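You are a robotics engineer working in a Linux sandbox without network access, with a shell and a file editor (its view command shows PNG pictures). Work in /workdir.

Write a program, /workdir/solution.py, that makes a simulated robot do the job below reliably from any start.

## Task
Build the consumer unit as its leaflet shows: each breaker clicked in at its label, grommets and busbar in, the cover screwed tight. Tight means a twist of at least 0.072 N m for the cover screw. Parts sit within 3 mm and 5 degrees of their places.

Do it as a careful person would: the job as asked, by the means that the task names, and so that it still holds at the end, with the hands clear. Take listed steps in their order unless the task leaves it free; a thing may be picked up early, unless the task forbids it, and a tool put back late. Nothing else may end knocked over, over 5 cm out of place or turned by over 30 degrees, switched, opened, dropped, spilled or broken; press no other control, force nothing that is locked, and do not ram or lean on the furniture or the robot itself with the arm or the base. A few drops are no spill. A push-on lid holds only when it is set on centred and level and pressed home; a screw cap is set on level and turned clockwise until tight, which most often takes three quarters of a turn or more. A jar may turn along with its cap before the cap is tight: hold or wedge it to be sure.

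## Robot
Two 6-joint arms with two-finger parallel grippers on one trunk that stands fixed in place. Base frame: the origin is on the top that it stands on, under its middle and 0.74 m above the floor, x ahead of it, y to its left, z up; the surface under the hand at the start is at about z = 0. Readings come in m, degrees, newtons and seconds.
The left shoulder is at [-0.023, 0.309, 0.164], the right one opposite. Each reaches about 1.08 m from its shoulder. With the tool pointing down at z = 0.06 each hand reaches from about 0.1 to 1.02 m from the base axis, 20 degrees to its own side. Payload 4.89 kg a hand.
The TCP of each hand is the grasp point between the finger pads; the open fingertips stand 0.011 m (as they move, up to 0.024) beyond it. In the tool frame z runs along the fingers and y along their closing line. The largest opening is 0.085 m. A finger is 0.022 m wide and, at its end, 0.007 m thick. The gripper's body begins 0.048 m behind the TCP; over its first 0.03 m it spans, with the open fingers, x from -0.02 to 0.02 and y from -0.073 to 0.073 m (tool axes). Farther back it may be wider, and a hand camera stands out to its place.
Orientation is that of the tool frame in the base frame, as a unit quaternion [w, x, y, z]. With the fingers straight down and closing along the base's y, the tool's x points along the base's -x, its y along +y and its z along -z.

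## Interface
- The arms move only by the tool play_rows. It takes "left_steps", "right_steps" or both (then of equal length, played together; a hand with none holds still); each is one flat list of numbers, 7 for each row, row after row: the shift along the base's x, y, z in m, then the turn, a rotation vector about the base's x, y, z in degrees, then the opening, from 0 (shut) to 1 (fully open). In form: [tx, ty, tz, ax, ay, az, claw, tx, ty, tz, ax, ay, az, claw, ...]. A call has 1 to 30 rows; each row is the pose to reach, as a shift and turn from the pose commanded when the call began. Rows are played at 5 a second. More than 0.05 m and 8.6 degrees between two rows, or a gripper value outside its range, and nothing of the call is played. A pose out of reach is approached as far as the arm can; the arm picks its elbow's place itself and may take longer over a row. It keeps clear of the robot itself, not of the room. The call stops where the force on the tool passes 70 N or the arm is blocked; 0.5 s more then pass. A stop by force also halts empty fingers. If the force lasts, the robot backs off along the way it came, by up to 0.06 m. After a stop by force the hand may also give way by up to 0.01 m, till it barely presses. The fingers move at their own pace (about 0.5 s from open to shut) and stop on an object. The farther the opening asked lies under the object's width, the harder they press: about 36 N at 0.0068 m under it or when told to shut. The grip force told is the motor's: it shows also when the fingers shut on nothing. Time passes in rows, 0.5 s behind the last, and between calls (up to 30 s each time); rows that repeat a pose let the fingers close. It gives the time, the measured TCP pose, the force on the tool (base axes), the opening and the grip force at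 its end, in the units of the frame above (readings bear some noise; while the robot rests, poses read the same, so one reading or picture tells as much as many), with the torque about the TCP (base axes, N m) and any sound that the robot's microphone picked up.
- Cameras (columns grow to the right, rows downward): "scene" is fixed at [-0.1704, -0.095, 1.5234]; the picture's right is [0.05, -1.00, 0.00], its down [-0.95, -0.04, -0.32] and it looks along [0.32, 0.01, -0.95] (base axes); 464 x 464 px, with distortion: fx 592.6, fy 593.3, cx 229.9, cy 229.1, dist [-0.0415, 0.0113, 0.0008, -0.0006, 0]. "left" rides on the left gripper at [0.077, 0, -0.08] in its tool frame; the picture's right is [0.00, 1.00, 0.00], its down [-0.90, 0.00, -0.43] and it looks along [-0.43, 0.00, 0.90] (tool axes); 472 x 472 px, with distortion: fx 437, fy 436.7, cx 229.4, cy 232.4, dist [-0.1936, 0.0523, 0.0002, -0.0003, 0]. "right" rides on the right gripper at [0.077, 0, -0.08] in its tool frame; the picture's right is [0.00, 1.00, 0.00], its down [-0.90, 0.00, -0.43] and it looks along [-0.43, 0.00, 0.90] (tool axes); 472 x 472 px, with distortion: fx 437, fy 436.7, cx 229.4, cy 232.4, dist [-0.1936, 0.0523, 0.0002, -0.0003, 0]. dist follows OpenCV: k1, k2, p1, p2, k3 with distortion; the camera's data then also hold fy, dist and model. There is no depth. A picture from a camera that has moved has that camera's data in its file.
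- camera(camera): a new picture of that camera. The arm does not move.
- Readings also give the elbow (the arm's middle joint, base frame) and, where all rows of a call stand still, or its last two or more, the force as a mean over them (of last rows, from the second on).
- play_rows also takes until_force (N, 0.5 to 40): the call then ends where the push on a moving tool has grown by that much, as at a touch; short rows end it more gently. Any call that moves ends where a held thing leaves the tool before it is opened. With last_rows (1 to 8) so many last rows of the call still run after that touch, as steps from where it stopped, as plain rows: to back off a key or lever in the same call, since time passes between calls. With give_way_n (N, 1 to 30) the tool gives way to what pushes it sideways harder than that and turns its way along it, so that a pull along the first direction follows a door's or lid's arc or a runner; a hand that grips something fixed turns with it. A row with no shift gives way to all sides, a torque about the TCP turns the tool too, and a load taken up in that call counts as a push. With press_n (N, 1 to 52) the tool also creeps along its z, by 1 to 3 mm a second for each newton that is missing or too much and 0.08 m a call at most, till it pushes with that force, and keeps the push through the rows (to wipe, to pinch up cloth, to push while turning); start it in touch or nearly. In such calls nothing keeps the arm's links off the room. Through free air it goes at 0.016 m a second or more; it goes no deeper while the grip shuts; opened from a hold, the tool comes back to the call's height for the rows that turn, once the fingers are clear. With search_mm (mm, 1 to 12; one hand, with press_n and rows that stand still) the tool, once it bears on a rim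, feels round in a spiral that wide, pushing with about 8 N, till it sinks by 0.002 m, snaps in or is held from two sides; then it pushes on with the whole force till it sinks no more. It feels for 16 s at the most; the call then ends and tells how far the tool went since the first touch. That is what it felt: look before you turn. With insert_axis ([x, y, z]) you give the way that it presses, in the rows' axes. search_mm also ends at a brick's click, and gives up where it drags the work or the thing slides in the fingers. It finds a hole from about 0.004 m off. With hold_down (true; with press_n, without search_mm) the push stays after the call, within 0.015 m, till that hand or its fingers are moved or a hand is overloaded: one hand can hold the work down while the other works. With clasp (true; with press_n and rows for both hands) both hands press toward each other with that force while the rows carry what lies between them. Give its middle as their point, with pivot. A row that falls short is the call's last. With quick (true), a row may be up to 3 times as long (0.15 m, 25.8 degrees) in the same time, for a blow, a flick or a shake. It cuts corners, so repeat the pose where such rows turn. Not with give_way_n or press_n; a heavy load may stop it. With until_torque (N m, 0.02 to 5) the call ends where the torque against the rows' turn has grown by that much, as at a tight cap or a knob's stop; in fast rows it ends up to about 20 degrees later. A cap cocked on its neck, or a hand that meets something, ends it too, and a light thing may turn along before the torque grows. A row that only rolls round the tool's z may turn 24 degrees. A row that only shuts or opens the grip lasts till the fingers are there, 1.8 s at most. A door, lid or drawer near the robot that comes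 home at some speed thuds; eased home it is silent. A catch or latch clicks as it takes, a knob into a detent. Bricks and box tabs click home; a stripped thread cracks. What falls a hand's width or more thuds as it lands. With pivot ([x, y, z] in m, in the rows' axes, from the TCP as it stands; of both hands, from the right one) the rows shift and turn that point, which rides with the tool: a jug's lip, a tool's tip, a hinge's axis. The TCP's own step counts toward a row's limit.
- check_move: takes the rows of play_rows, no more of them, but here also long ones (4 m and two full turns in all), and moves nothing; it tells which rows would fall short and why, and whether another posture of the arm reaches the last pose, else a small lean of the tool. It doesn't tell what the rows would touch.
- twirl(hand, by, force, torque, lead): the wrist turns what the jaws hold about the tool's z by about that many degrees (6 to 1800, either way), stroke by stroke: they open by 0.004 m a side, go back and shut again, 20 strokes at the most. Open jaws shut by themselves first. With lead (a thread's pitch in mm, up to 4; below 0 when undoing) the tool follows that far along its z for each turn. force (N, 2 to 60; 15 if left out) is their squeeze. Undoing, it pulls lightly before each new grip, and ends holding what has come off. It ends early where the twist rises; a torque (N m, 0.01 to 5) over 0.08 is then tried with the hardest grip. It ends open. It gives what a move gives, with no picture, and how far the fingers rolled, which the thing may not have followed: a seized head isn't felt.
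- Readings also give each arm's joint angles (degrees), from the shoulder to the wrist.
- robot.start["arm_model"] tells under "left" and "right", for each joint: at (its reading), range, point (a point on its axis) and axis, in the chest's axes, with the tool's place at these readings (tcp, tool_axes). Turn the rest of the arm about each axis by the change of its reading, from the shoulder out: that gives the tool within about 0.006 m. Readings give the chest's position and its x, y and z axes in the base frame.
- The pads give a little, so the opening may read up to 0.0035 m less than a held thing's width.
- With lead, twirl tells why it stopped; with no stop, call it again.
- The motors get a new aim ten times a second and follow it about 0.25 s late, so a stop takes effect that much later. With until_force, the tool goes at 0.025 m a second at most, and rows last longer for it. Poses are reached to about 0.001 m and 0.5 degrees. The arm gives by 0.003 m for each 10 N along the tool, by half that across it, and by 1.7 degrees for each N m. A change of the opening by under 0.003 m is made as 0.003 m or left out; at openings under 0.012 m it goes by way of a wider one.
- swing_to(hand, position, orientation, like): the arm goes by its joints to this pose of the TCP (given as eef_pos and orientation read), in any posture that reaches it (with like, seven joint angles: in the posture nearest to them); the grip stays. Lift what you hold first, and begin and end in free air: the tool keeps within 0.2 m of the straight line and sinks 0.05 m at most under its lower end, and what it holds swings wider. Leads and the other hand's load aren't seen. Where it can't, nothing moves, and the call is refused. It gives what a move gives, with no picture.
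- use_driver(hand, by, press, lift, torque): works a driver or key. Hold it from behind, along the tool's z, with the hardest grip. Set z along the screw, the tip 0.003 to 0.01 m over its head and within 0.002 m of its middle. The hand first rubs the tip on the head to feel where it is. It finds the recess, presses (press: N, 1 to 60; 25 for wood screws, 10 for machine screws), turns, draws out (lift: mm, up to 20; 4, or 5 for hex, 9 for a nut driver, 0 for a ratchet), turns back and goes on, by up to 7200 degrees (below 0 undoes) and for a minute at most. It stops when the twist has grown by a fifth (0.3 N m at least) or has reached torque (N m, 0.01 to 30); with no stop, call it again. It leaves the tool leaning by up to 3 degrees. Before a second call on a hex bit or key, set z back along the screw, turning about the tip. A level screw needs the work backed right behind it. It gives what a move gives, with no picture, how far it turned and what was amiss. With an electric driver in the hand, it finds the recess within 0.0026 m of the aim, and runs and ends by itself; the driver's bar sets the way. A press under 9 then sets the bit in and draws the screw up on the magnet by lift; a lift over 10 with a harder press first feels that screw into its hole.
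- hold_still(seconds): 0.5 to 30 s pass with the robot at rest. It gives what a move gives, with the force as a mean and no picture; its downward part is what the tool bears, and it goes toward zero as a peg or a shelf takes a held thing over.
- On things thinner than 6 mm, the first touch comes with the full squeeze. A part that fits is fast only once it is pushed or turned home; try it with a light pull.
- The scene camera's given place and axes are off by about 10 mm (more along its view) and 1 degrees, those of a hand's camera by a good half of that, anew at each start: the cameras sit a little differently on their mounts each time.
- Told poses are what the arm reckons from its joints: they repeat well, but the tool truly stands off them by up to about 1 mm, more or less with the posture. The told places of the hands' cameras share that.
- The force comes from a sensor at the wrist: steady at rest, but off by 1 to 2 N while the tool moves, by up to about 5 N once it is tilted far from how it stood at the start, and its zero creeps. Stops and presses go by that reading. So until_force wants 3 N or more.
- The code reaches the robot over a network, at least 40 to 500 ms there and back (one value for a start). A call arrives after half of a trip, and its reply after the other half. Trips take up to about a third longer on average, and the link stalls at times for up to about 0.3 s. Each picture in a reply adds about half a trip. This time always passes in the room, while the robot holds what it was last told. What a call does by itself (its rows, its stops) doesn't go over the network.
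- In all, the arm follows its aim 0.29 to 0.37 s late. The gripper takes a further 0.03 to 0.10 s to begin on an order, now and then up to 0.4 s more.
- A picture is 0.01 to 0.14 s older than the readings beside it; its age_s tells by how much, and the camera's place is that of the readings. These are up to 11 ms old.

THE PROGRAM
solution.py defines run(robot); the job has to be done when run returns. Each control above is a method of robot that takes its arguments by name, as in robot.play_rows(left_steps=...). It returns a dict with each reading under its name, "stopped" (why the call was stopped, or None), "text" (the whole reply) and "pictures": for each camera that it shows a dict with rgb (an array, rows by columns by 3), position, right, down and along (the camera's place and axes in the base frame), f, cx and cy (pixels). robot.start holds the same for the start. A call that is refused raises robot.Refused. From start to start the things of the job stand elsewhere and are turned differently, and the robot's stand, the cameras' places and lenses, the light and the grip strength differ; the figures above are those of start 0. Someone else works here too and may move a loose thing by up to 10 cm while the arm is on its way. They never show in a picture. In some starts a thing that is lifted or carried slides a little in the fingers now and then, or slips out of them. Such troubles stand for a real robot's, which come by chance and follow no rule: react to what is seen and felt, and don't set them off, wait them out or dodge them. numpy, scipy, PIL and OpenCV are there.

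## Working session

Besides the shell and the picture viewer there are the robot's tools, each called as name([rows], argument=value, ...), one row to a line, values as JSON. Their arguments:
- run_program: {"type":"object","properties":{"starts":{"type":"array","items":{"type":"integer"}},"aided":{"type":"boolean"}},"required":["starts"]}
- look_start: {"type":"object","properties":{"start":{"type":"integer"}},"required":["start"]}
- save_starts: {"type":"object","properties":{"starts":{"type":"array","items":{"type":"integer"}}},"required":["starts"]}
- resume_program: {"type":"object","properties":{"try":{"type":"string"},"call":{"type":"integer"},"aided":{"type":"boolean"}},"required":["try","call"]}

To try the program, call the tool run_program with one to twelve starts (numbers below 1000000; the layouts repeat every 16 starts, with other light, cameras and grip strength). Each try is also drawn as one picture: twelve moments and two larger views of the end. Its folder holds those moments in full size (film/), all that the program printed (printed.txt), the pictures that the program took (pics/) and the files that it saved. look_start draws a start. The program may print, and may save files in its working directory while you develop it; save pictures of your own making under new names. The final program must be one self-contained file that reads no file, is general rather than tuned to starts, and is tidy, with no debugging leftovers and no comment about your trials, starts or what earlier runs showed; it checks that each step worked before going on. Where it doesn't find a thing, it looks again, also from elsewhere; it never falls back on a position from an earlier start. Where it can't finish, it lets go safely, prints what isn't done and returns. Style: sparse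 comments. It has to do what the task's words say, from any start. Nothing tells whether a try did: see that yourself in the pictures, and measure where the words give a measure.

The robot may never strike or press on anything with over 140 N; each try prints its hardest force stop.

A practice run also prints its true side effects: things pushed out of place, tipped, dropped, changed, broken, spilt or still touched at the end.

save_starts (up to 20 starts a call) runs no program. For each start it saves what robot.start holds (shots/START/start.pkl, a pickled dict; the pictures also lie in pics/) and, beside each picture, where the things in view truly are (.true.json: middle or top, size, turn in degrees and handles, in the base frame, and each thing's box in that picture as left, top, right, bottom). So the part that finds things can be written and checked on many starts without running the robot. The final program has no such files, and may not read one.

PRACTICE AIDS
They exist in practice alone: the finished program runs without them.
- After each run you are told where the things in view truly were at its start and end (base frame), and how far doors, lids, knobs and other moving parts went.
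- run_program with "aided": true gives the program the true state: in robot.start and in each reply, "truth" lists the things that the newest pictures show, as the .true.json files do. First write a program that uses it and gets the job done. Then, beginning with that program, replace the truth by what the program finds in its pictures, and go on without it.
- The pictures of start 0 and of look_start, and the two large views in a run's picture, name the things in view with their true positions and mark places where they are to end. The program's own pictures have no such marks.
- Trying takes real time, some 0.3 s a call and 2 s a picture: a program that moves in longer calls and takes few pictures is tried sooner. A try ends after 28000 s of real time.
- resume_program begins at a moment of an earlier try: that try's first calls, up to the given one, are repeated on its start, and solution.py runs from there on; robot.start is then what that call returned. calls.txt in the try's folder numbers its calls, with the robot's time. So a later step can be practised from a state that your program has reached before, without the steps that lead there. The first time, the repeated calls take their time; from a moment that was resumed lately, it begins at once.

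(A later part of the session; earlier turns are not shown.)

View /workdir/v/a.png

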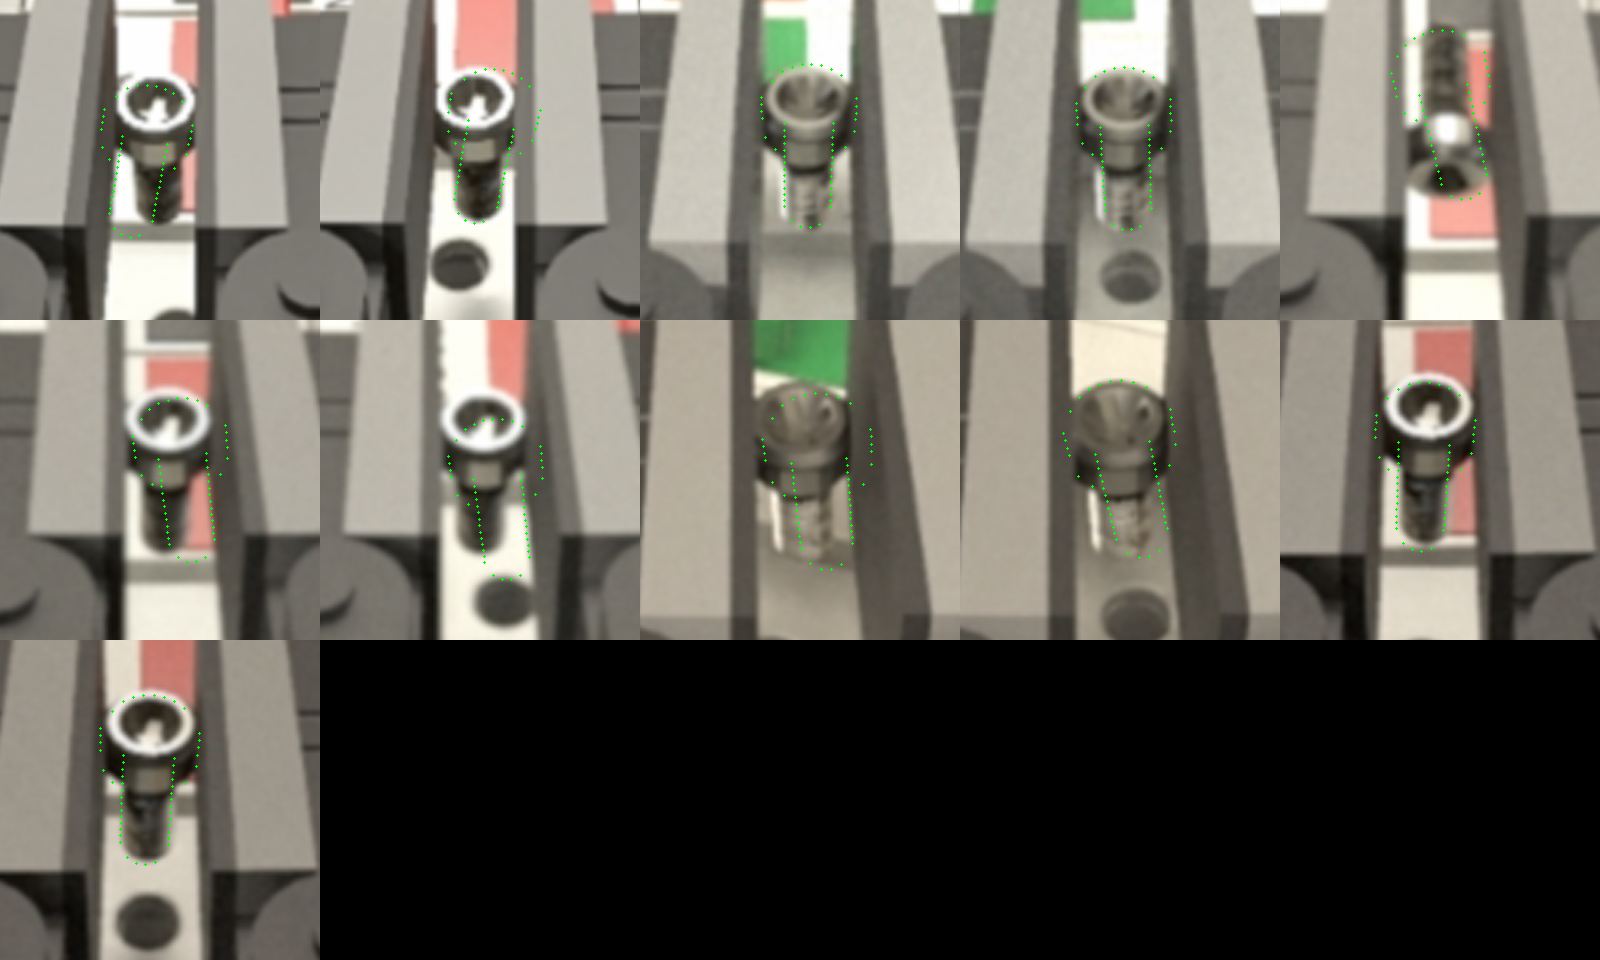

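```bash
cd /workdir; wc -l src/*.py; cat src/a_geom.py src/b_shapes.py src/c_view.py
```

```text
  162 src/a_geom.py
  165 src/b_shapes.py
  219 src/c_view.py
  181 src/d_room.py
  225 src/e_find.py
   59 src/e_screw.py
  117 src/f_parts.py
  161 src/g_arm.py
  234 src/h_bench.py
  124 src/i_plan.py
  361 src/j_work.py
   46 src/k_run.py
 2054 total
import contextlib
import functools
import itertools
import math

import cv2
import numpy as np
from scipy import ndimage
from scipy.optimize import linear_sum_assignment
from scipy.spatial.transform import Rotation

MM = 0.001
X, Y, Z = np.eye(3)
DOWN = np.diag([-1.0, 1.0, -1.0])
HANDS = ("left", "right")


# ---------------------------------------------------------------- geometry

def rx(deg):
    c, s = math.cos(math.radians(deg)), math.sin(math.radians(deg))
    return np.array([[1, 0, 0], [0, c, -s], [0, s, c]])


def ry(deg):
    c, s = math.cos(math.radians(deg)), math.sin(math.radians(deg))
    return np.array([[c, 0, s], [0, 1, 0], [-s, 0, c]])


def rz(deg):
    c, s = math.cos(math.radians(deg)), math.sin(math.radians(deg))
    return np.array([[c, -s, 0], [s, c, 0], [0, 0, 1]])


def pose(p=(0, 0, 0), R=None):
    T = np.eye(4)
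    T[:3, 3] = p
    if R is not None:
        T[:3, :3] = R
    return T


def shift(x=0.0, y=0.0, z=0.0):
    return pose((x, y, z))


def turn(R):
    return pose(R=R)


def inv(T):
    return pose(-T[:3, :3].T @ T[:3, 3], T[:3, :3].T)


def carry(T, points):
    return np.asarray(points) @ T[:3, :3].T + T[:3, 3]


def from_rotvec(v):
    return cv2.Rodrigues(np.asarray(v, float))[0]


def rotvec(R):
    return Rotation.from_matrix(R).as_rotvec()


def apart(A, B):
    """Distance (m) and angle (degrees) between two poses."""
    cos = (np.trace(A[:3, :3].T @ B[:3, :3]) - 1) / 2
    return float(np.linalg.norm(A[:3, 3] - B[:3, 3])), math.degrees(math.acos(min(1, max(-1, cos))))


def blend(A, B, t):
    v = rotvec(B[:3, :3] @ A[:3, :3].T)
    return pose(A[:3, 3] + t * (B[:3, 3] - A[:3, 3]), from_rotvec(t * v) @ A[:3, :3])


def line(A, B, step=0.02, angle=6.0):
    d, a = apart(A, B)
    n = max(1, math.ceil(max(d / step, a / angle)))
    return [blend(A, B, (k + 1) / n) for k in range(n)]


def unit(v):
    v = np.asarray(v, float)
    return v / np.maximum(np.linalg.norm(v, axis=-1, keepdims=True), 1e-12)


def wrap(deg):
    return (deg + 180) % 360 - 180


def heading(v):
    return math.degrees(math.atan2(v[1], v[0]))


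def aiming(z, y):
    """The rotation with this z axis and, as nearly as may be, this y axis."""
    z = unit(z)
    x = unit(np.cross(y, z))
    return np.c_[x, np.cross(z, x), z]


# ---------------------------------------------------------------- the arms

UPPER, FORE, SIDE, WRIST, HAND, SHOULDER_Z = 0.425, 0.392, 0.134, 0.1, 0.242, 0.164
FULL_GAP = 0.085


def tip_reach(gap):
    """How far the fingertips stand beyond the TCP at this opening."""
    return math.sqrt(0.0567 ** 2 - (gap / 2 - 0.0055) ** 2) - 0.032


class Chain:
    """Kinematics of one arm; the right one is the left one mirrored."""

    def __init__(self, model, chest):
        self.base = (np.array(model["point"][0]) + chest) * [1, 1, 0]
        self.mirror = np.diag([1.0, np.sign(self.base[1]), 1.0])
        self.limits = np.delete(np.array(model["range"]), 2, 0)

    def frames(self, q):
        R1 = rz(-q[0])
        side = -R1[:, 1]
        shoulder = SHOULDER_Z * Z
        elbow = shoulder + UPPER * R1 @ ry(q[1])[:, 2]
        wrist = elbow + FORE * R1 @ ry(q[1] + q[2])[:, 2]
        Rw = R1 @ ry(q[1] + q[2] - q[3])
        R = Rw @ rx(q[4] - 90) @ rz(q[5]) @ DOWN
        tcp = wrist + SIDE * side + WRIST * Rw[:, 0] + HAND * R[:, 2]
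        M = self.mirror
        T = pose(M @ tcp + self.base, M @ R @ M)
        return T, M @ side, M @ shoulder + self.base, M @ elbow + self.base, M @ wrist + self.base, M @ Rw[:, 0]

    def fk(self, q):
        return self.frames(q)[0]

    def ik(self, T, flipped=False, margin=3.0):
        M = self.mirror
        R = M @ T[:3, :3] @ M
        w = M @ (T[:3, 3] - self.base) - HAND * R[:, 2]
        r = math.hypot(w[0], w[1])
        if r < SIDE + 0.004:
            return None
        q1 = wrap(-heading(w) - math.degrees(math.asin(SIDE / r)))
        Q = rz(q1) @ R @ DOWN
        lean = -math.degrees(math.asin(min(1, max(-1, Q[1, 2]))))
        pitch, roll = math.degrees(math.atan2(Q[0, 2], Q[2, 2])), math.degrees(math.atan2(Q[1, 0], Q[1, 1]))
        if flipped:
            lean, pitch, roll = 180 - lean, pitch + 180, roll + 180
        v = rz(q1) @ w - WRIST * ry(pitch)[:, 0] - SHOULDER_Z * Z
        cos = (v[0] ** 2 + v[2] ** 2 - UPPER ** 2 - FORE ** 2) / (2 * UPPER * FORE)
        if abs(cos) >= 1:
            return None
        bend = math.acos(cos)
        q2 = math.degrees(math.atan2(v[0], v[2]) - math.atan2(FORE * math.sin(bend), UPPER + FORE * cos))
        q3 = math.degrees(bend)
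        q = np.array([q1, wrap(q2), q3, wrap(q2 + q3 - pitch - 103) + 103, wrap(lean + 90), wrap(roll)])
        if (q < self.limits[:, 0] + margin).any() or (q > self.limits[:, 1] - margin).any():
            return None
        return q


# ---------------------------------------------------------------- shapes (sizes in mm)

PAINT = {
    "white": (225, 222, 215), "black": (45, 45, 45), "grey": (105, 105, 108), "steel": (150, 148, 145),
    "wood": (205, 165, 110), "copper": (175, 105, 55), "red": (190, 35, 35), "orange": (225, 105, 35),
    "yellow": (230, 185, 40), "green": (35, 140, 65), "blue": (40, 85, 175), "purple": (110, 65, 160),
}


def box(paint, x, y, z, rounded=False, solid=True):
    """A block or an upright cylinder; a side is a (low, high) pair or a half width."""
    ends = np.array([sorted(s) if isinstance(s, tuple) else (-s, s) for s in (x, y, z)], float) * MM
    return ends[:, 0], ends[:, 1], paint, rounded, solid


def rod(paint, x, y, r, z, solid=True):
    return box(paint, (x - r, x + r), (y - r, y + r), z, True, solid)


def patch(paint, x, y, z):
    return box(paint, x, y, (z - 0.4, z + 0.02), solid=False)


def spot(paint, x, y, r, z):
    return rod(paint, x, y, r, (z - 0.4, z + 0.02), solid=False)


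class Shape:
    def __init__(self, pieces, step=3.0):
        self.lo, self.hi = np.array([p[0] for p in pieces]), np.array([p[1] for p in pieces])
        self.colour = np.array([PAINT[p[2]] for p in pieces], float)
        self.paint = np.array([list(PAINT).index(p[2]) for p in pieces])
        self.round = np.array([p[3] for p in pieces])
        self.solid = np.array([p[4] for p in pieces])
        self.mid, self.half = (self.lo + self.hi) / 2, (self.hi - self.lo) / 2
        self.bounds = np.array([self.lo.min(0), self.hi.max(0)])
        self.centre = self.bounds.mean(0)
        self.corners = np.array([c for k in np.flatnonzero(self.solid)
                                 for c in itertools.product(*zip(self.lo[k], self.hi[k]))])
        self.step = step * MM
        self.points, self.tangents = self.trace_edges()

    def paint_at(self, points):
        d = np.abs(points[:, None] - self.mid)
        in_circle = np.hypot(d[..., 0], d[..., 1]) < self.half[:, 0]
        inside = (d < self.half).all(-1) & (in_circle | ~self.round)
        last = len(self.lo) - 1 - inside[:, ::-1].argmax(1)
        return np.where(inside.any(1), self.paint[last], -1)

    def trace_edges(self):
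        """Points on the creases and paint borders, with their directions."""
        rows = []
        for mid, half, rounded in zip(self.mid, self.half, self.round):
            if rounded:
                for a in np.linspace(0, 360, max(10, int(9 * half[0] / self.step)), endpoint=False):
                    R = rz(a)
                    rows += [(mid + half[0] * R[:, 0] + s * half[2] * Z, R[:, 1], R[:, 0], Z) for s in (-1, 1)]
                continue
            for t, u, v in ((X, Y, Z), (Y, Z, X), (Z, X, Y)):
                length = 2 * half @ t
                n = max(1, round(length / self.step)) if length > 1.5 * MM else 0
                rows += [(mid + ((k + 0.5) / n - 0.5) * length * t + (a * u + b * v) * half, t, u, v)
                         for k in range(n) for a in (-1, 1) for b in (-1, 1)]
        P, T, U, V = np.array(rows).transpose(1, 0, 2)
        around = np.array([self.paint_at(P + 0.15 * MM * (a * U + b * V))
                           for a, b in ((1, 1), (1, -1), (-1, -1), (-1, 1))])
        filled = (around >= 0).sum(0)
        top = np.sort(around, 0)
        real = (filled % 2 == 1) | ((filled == 2) & (top[2] != top[3]))
        _, first = np.unique(np.round(np.c_[P / (0.2 * MM), np.abs(T)][real]), axis=0, return_index=True)
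        return P[real][first], T[real][first]

    def outline(self, eye):
        """The edge points, and the sides of the cylinders as seen from eye."""
        P, T = [self.points], [self.tangents]
        for k in np.flatnonzero(self.round & (self.half[:, 2] > MM)):
            side = unit(np.cross(Z, eye - self.mid[k])) * self.half[k, 0]
            n = max(2, round(2 * self.half[k, 2] / self.step))
            axis = self.mid[k] + np.outer((2 * np.arange(n) + 1) / n - 1, Z * self.half[k, 2])
            P += [axis + side, axis - side]
            T += [np.tile(Z, (2 * n, 1))]
        return np.concatenate(P), np.concatenate(T)

    def cast(self, eye, rays):
        """For each ray: how far it gets (in ray lengths), the piece it meets and that face's axis."""
        rays = np.where(np.abs(rays) < 1e-9, 1e-9, rays)[:, None]
        a, b = (self.lo - eye) / rays, (self.hi - eye) / rays
        near, far = np.minimum(a, b), np.maximum(a, b)
        if self.round.any():
            o, d = (eye - self.mid[self.round])[:, :2], rays[..., :2]
            dd, od = (d * d).sum(-1), (o * d).sum(-1)
            disc = od ** 2 - dd * ((o * o).sum(-1) - self.half[self.round, 0] ** 2)
            root = np.where(disc > 0, np.sqrt(np.abs(disc)), -dd)
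            near[:, self.round, :2] = ((-od - root) / dd)[..., None]
            far[:, self.round, :2] = ((-od + root) / dd)[..., None]
        enter = near.max(-1)
        enter = np.where((enter < far.min(-1)) & (enter > 0), enter, np.inf)
        piece = enter.argmin(1)
        n = np.arange(len(piece))
        return enter[n, piece], np.where(np.isfinite(enter[n, piece]), piece, -1), near[n, piece].argmax(-1)


class Thing:
    def __init__(self, name, shape, T):
        self.name, self.shape, self.T = name, shape, T

    @property
    def middle(self):
        return carry(self.T, self.shape.centre)


# Each part's frame is the one it has in the finished unit: x along the rail, y to the far wall, z up.

def breaker_shape(ways, paint):
    w = 9 * ways - 0.25
    pieces = [box("white", w, 41, (4.5, 45.5)), box("white", w, 22.1, (45.5, 70.7))]
    pieces += [box("white", w, (s * 17.7, s * 41), (0, 4.5)) for s in (-1, 1)]
    if paint:
        pieces += [patch(paint, w - 1.5, (-19, 1), 70.7), box(paint, w - 2.5, (-14.6, -8.2), (70.7, 80))]
        for x in (np.arange(ways) - (ways - 1) / 2) * 18:
            pieces += [spot("black", x, s * 29.3, 2.8, 45.8) for s in (-1, 1)]
            pieces += [patch("black", (x - 3.7, x + 3.7), (-36.7, -33.3), 45.5)]
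    return Shape(pieces)


def base_shape():
    far = (72, 74.9)
    pieces = [box("wood", 135.8, 84.9, (0, 11.3)), box("white", 115.9, 74.9, (11.3, 14.2)),
              box("white", 115.9, (-74.9, -72), (14.2, 82)), box("white", 115.9, far, (14.2, 54)),
              box("steel", 90.3, 17.3, (14.2, 21.7))]
    for s in (-1, 1):
        pieces += [box("white", (s * 113, s * 115.9), 74.9, (14.2, 82)),
                   box("white", (s * 90.3, s * 115.9), 10, (14.2, 82)), spot("black", s * 104, 0, 2.5, 82),
                   box("white", (s * 14.1, s * 45.9), far, (54, 82)),
                   box("white", (s * 74.1, s * 115.9), far, (54, 82))]
    pieces += [patch("grey", (k * 25 - 6, k * 25 + 6), 2.5, 21.7) for k in range(-3, 4)]
    return Shape(pieces, 6)


def cover_shape():
    pieces = []
    for s in (-1, 1):
        pieces += [box("white", 115.9, (s * 23.3, s * 74.8), (0, 2.6)),
                   box("white", (s * 90.7, s * 115.9), 23.3, (0, 2.6)),
                   box("white", 86.9, (s * 31.4, s * 42.5), (2.6, 17.8)), spot("black", s * 104, 0, 2.9, 2.6)]
    return Shape(pieces + [patch("yellow", (-52, 92), (-68.9, -49), 2.6)], 6)


BASE, COVER = base_shape(), cover_shape()
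GROMMET = Shape([box("black", 13.7, 1.8, (3, 30.2))]
                + [box("black", 17, (s * 1.8, s * 4.5), (0, 30.2)) for s in (-1, 1)], 2)
BUSBAR = Shape([box("grey", 52.8, 4.4, (9.5, 13.9)), box("grey", 10.7, 4, (13.9, 26.6))]
               + [box("copper", (x - 3, x + 3), 1, (0, 9.5)) for x in range(-45, 46, 18)], 2.5)
SCREW = Shape([rod("steel", 0, 0, 4.4, (0, 3.8)), rod("steel", 0, 0, 2.3, (-14, 0))], 1.2)
RACK = Shape([box("wood", 170, 16, (0, 14)), patch("copper", (45.5, 154.5), 2.2, 14)]
             + [patch("copper", (x - 18, x + 18), 5, 14) for x in (-140, -80, -20)], 6)
HOLDER = Shape([box("wood", 39.8, 13.9, (0, 16))] + [spot("black", x, 0, 2.5, 16) for x in (-20, 20)], 4)
BLOCK = Shape([box("wood", 52.4, 35, (0, 69.9)), spot("black", 0, 0, 4, 69.9)], 5)
DRIVER = Shape([rod("steel", 0, 0, 3.2, (0, 90)), rod("black", 0, 0, 12, (90, 114)), box("red", 3.9, (-31, 20), (98.3, 106)),
                box("black", 21.1, 12.8, (126, 191)), box("yellow", 19.8, 19.8, (114, 219.2)),
                patch("black", 5.1, 1, 219.2), patch("black", 1, 5.1, 219.2)], 3)
LEAFLET = Shape([box("white", 210.5, (0, 312), (-3, 0))], 10)
LEAFLET_BULK = Shape([box("white", 213, (-5, 318), (-190, 0))], 1000)


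# ---------------------------------------------------------------- pictures and pose fitting

class View:
    """One picture. mount is the correction of the told camera pose, shared by a hand's pictures."""

    def __init__(self, picture, mount, hides=()):
        self.rgb = cv2.GaussianBlur(np.asarray(picture["rgb"], np.float32), (0, 0), 0.6)
        self.f = np.array([picture["f"], picture.get("fy", picture["f"])])
        self.c = np.array([picture["cx"], picture["cy"]])
        self.dist = np.array(picture.get("dist", np.zeros(5)), float)
        u, _, vt = np.linalg.svd(np.c_[picture["right"], picture["down"], picture["along"]])
        self.told = pose(picture["position"], u @ vt)
        self.mount, self.hides = mount, list(hides)
        self.size = np.array(self.rgb.shape[1::-1])
        slopes = np.linalg.norm(self.rgb[:, 2:] - self.rgb[:, :-2], axis=2) / 2
        self.grain = 0.4 + float(np.percentile(slopes, 35))

    @property
    def T(self):
        return self.told @ self.mount

    def project(self, points):
        T = self.T
        c = (points - T[:3, 3]) @ T[:3, :3]
        depth = np.maximum(c[..., 2], 1e-4)
        x, y = np.clip(c[..., 0] / depth, -1.1, 1.1), np.clip(c[..., 1] / depth, -1.1, 1.1)
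        k1, k2, p1, p2, k3 = self.dist
        r = x * x + y * y
        s = 1 + r * (k1 + r * (k2 + r * k3))
        bent = np.stack([x * s + 2 * p1 * x * y + p2 * (r + 2 * x * x),
                         y * s + 2 * p2 * x * y + p1 * (r + 2 * y * y)], -1)
        return bent * self.f + self.c

    def rays(self, uv):
        flat = cv2.undistortPoints(((uv - self.c) / self.f).reshape(-1, 1, 2), np.eye(3), self.dist).reshape(-1, 2)
        return unit(np.c_[flat, np.ones(len(flat))]) @ self.T[:3, :3].T

    def sample(self, uv):
        uv = np.asarray(uv, np.float32).reshape(len(uv), -1, 2)
        return cv2.remap(self.rgb, uv, None, cv2.INTER_LINEAR, borderMode=cv2.BORDER_REPLICATE)

    def frames(self, points):
        """Whether the patch that these points span reaches into the picture."""
        uv = self.project(points)
        return bool((uv.max(0) > 0).all() and (uv.min(0) < self.size).all())

    def sees(self, points, others=(), border=4):
        uv = self.project(points)
        free = ((uv > border) & (uv < self.size - 1 - border)).all(1)
        free[free] = in_sight(self.T[:3, 3], points[free], [*self.hides, *others])
        return free


def in_sight(eye, points, things):
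    free = np.ones(len(points), bool)
    for thing in things:
        if not free.any():
            break
        back = inv(thing.T)
        source = carry(back, eye)
        rays = carry(back, points[free]) - source
        radius = np.linalg.norm(thing.shape.bounds[1] - thing.shape.centre)
        if np.linalg.norm(np.cross(unit(rays), thing.shape.centre - source), axis=1).min() < radius:
            free[free] = thing.shape.cast(source, rays)[0] > 1 - 0.5 * MM / np.linalg.norm(rays, axis=1)
    return free


class Edges:
    """The edges of a shape that a view should show, and the steps in the picture near them."""

    def __init__(self, shape, T, view, others=()):
        self.view = view
        eye = carry(inv(T), view.T[:3, 3])
        P, along = shape.outline(eye)
        keep = view.sees(carry(T, P), others)
        P, along = P[keep], along[keep]
        across = np.cross(unit(P - eye), along)
        far = np.linalg.norm(P - eye, axis=1)
        keep = (shape.cast(eye, P - eye)[0] > 1 - 0.4 * MM / far) & (np.linalg.norm(across, axis=1) > 0.25)
        P, along = P[keep], along[keep]
        pixel = unit(across[keep]) * far[keep, None] / view.f[0]
        pieces, faces = [], []
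        for offset in (-2.2, -0.6, 0.6, 2.2):
            _, piece, axis = shape.cast(eye, P + offset * pixel - eye)
            pieces.append(piece)
            faces.append(np.where(piece < 0, -1, 3 * shape.paint[piece] + axis))
        lone = (faces[0] == faces[1]) & (faces[2] == faces[3])
        change = (shape.colour[pieces[2]] - shape.colour[pieces[1]]) * ((pieces[1] >= 0) & (pieces[2] >= 0))[:, None]
        plain = faces[1] == faces[2]
        self.P, self.along, self.pixel = P[lone], along[lone], pixel[lone]
        self.change = (unit(change) * (np.linalg.norm(change, axis=1) > 150)[:, None])[lone]
        self.weight = np.where(plain, 0.4, 1.0)[lone]

    def __len__(self):
        return len(self.P)

    def search(self, T, reach):
        view, P = self.view, carry(T, self.P)
        self.uv = view.project(P)
        along = unit(view.project(carry(T, self.P + 0.2 * MM * self.along)) - self.uv)
        normal = np.c_[-along[:, 1], along[:, 0]]
        side = view.project(carry(T, self.P + self.pixel)) - self.uv
        self.normal = normal * np.where((normal * side).sum(1) < 0, -1, 1)[:, None]
        s = np.arange(-reach - 1.25, reach + 1.3, 0.5)
        grid = self.uv[:, None] + s[:, None] * self.normal[:, None]
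        profile = sum(view.sample(grid + k * along[:, None]) for k in (-1.2, 0, 1.2)) / 3
        slope = (profile[:, 3:] - profile[:, :-3]) / 1.5
        signed = np.maximum((slope * self.change[:, None]).sum(-1), 0)
        g = np.where(self.change.any(1)[:, None], signed, np.linalg.norm(slope, axis=-1))
        a, b, c = g[:, :-2], g[:, 1:-1], g[:, 2:]
        peak = (b >= a) & (b > c)
        self.at = s[2:-3] + 0.25 + 0.25 * (a - c) / np.where(peak, a - 2 * b + c, -np.inf)
        b = b * peak
        self.strength = b ** 2 / (b ** 2 + (2.5 * view.grain) ** 2 + 0.1 * b.max(1, keepdims=True) ** 2)
        return self

    def pin(self, T):
        """Keeps only the steps that lie on the edges in this pose."""
        self.search(T, 2)
        miss, good, _, _ = self.match(T, 1.6)
        self.at, self.strength = miss[:, None], (good / self.weight)[:, None]
        return self

    def match(self, T, width):
        """Misses in pixels, their weights, the points, and how the misses change as the points move."""
        P = carry(T, self.P)
        uv = self.view.project(P)
        miss = self.at - ((uv - self.uv) * self.normal).sum(1)[:, None]
        good = self.strength / (1 + (miss / width) ** 2) ** 2
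        n, best = np.arange(len(P)), good.argmax(1)
        slope = np.stack([((self.view.project(P + 1e-5 * e) - uv) * self.normal).sum(1) for e in (X, Y, Z)], 1)
        return miss[n, best], good[n, best] * self.weight, P, slope / 1e-5


def nudge(T, x, pivot, axes):
    R = from_rotvec(axes @ x[3:])
    return pose(pivot + R @ (T[:3, 3] - pivot) + axes @ x[:3], R @ T[:3, :3])


def twist_rows(P, slope, pivot, axes):
    return np.c_[slope @ axes, np.cross(P - pivot, slope) @ axes]


def spread(mm, deg):
    return np.r_[np.multiply(mm, MM), np.radians(deg)]


ON_TABLE = spread((20, 20, 1.0), (0.4, 0.4, 20))


def fit(shape, T0, views, sigma=ON_TABLE, axes=np.eye(3), reaches=(6, 4, 2.5, 2), others=(), pivot=None, slack=0.7):
    """The pose near T0 at which the shape's edges lie on the pictures', the share that do, and their count.

    Each picture may have been taken some slack (mm) off its told place."""
    pivot = carry(T0, shape.centre) if pivot is None else pivot
    views = [v for v in views if v.frames(carry(T0, shape.corners))]
    sigma = np.r_[sigma, np.full(3 * len(views), slack * MM + 1e-6)]
    x, T, seen = np.zeros(len(sigma)), T0, []

    def shown(i):
        return pose(x[6 + 3 * i:9 + 3 * i]) @ T

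    for k, reach in enumerate(reaches):
        if k % 2 == 0:
            seen = [(i, e) for i, e in enumerate(Edges(shape, T, v, others) for v in views) if len(e)]
        for i, e in seen:
            e.search(shown(i), reach)
        for width in (0.8, 0.55, 0.4):
            H, b = np.diag(sigma ** -2.0), -x / sigma ** 2
            for i, e in seen:
                miss, w, P, slope = e.match(shown(i), width * reach)
                J, own = np.c_[twist_rows(P, slope, pivot + axes @ x[:3], axes), slope], np.r_[:6, 6 + 3 * i:9 + 3 * i]
                H[np.ix_(own, own)] += J.T @ (J * w[:, None])
                b[own] += J.T @ (miss * w)
            x = x + np.linalg.solve(H, b)
            T = nudge(T0, x[:6], pivot, axes)
    count = sum(e.weight.sum() for _, e in seen)
    return T, sum(e.match(shown(i), 1.6)[1].sum() for i, e in seen) / max(count, 1), count


def tones(shape, T, views, others=()):
    """The colour that each paint shows on the shape's upper faces, and what lies around it, per picture."""
    found = []
    for view in views:
        uv = view.project(carry(T, shape.corners))
        low, high = np.maximum(uv.min(0) - 8, 2), np.minimum(uv.max(0) + 8, view.size - 3)
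        if (high - low < 10).any():
            continue
        step = max(1, math.sqrt((high - low).prod() / 3000))
        uv = np.stack(np.meshgrid(*(np.arange(a, b, step) for a, b in zip(low, high))), -1).reshape(-1, 2)
        eye, rays = view.T[:3, 3], view.rays(uv)
        depth, piece, axis = shape.cast(carry(inv(T), eye), rays @ T[:3, :3])
        depth = np.where(piece < 0, np.linalg.norm(carry(T, shape.centre) - eye), depth)
        clear = view.sees(eye + rays * depth[:, None], others) & ((piece < 0) | (axis == np.abs(T[2, :3]).argmax()))
        colours, paint = view.sample(uv)[:, 0], np.where(piece < 0, -1, shape.paint[piece])
        names = [*PAINT, "around"]
        found.append({names[k]: np.median(colours[clear & (paint == k)], 0) + 1
                      for k in set(paint) if (clear & (paint == k)).sum() * step ** 2 >= 20})
    return found


def contrast(seen, a, b):
    """The log ratio of two paints' colours; None where no picture shows both."""
    ratios = [np.log(t[a] / t[b]) for t in seen if a in t and b in t]
    return np.median(ratios, 0) if ratios else None


def tint(ratio):
    hue = ratio - ratio.mean()
    return np.r_[hue / max(0.3, np.linalg.norm(hue)), 0.5 * np.clip(ratio.mean(), -1.5, 0)]


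def unlikeness(ratio, paint):
    """How far a colour, given as a log ratio to white, is from a paint."""
    if ratio is None:
        return 1.0
    return float(np.linalg.norm(tint(ratio) - tint(0.6 * np.log(np.divide(PAINT[paint], PAINT["white"])))))
```

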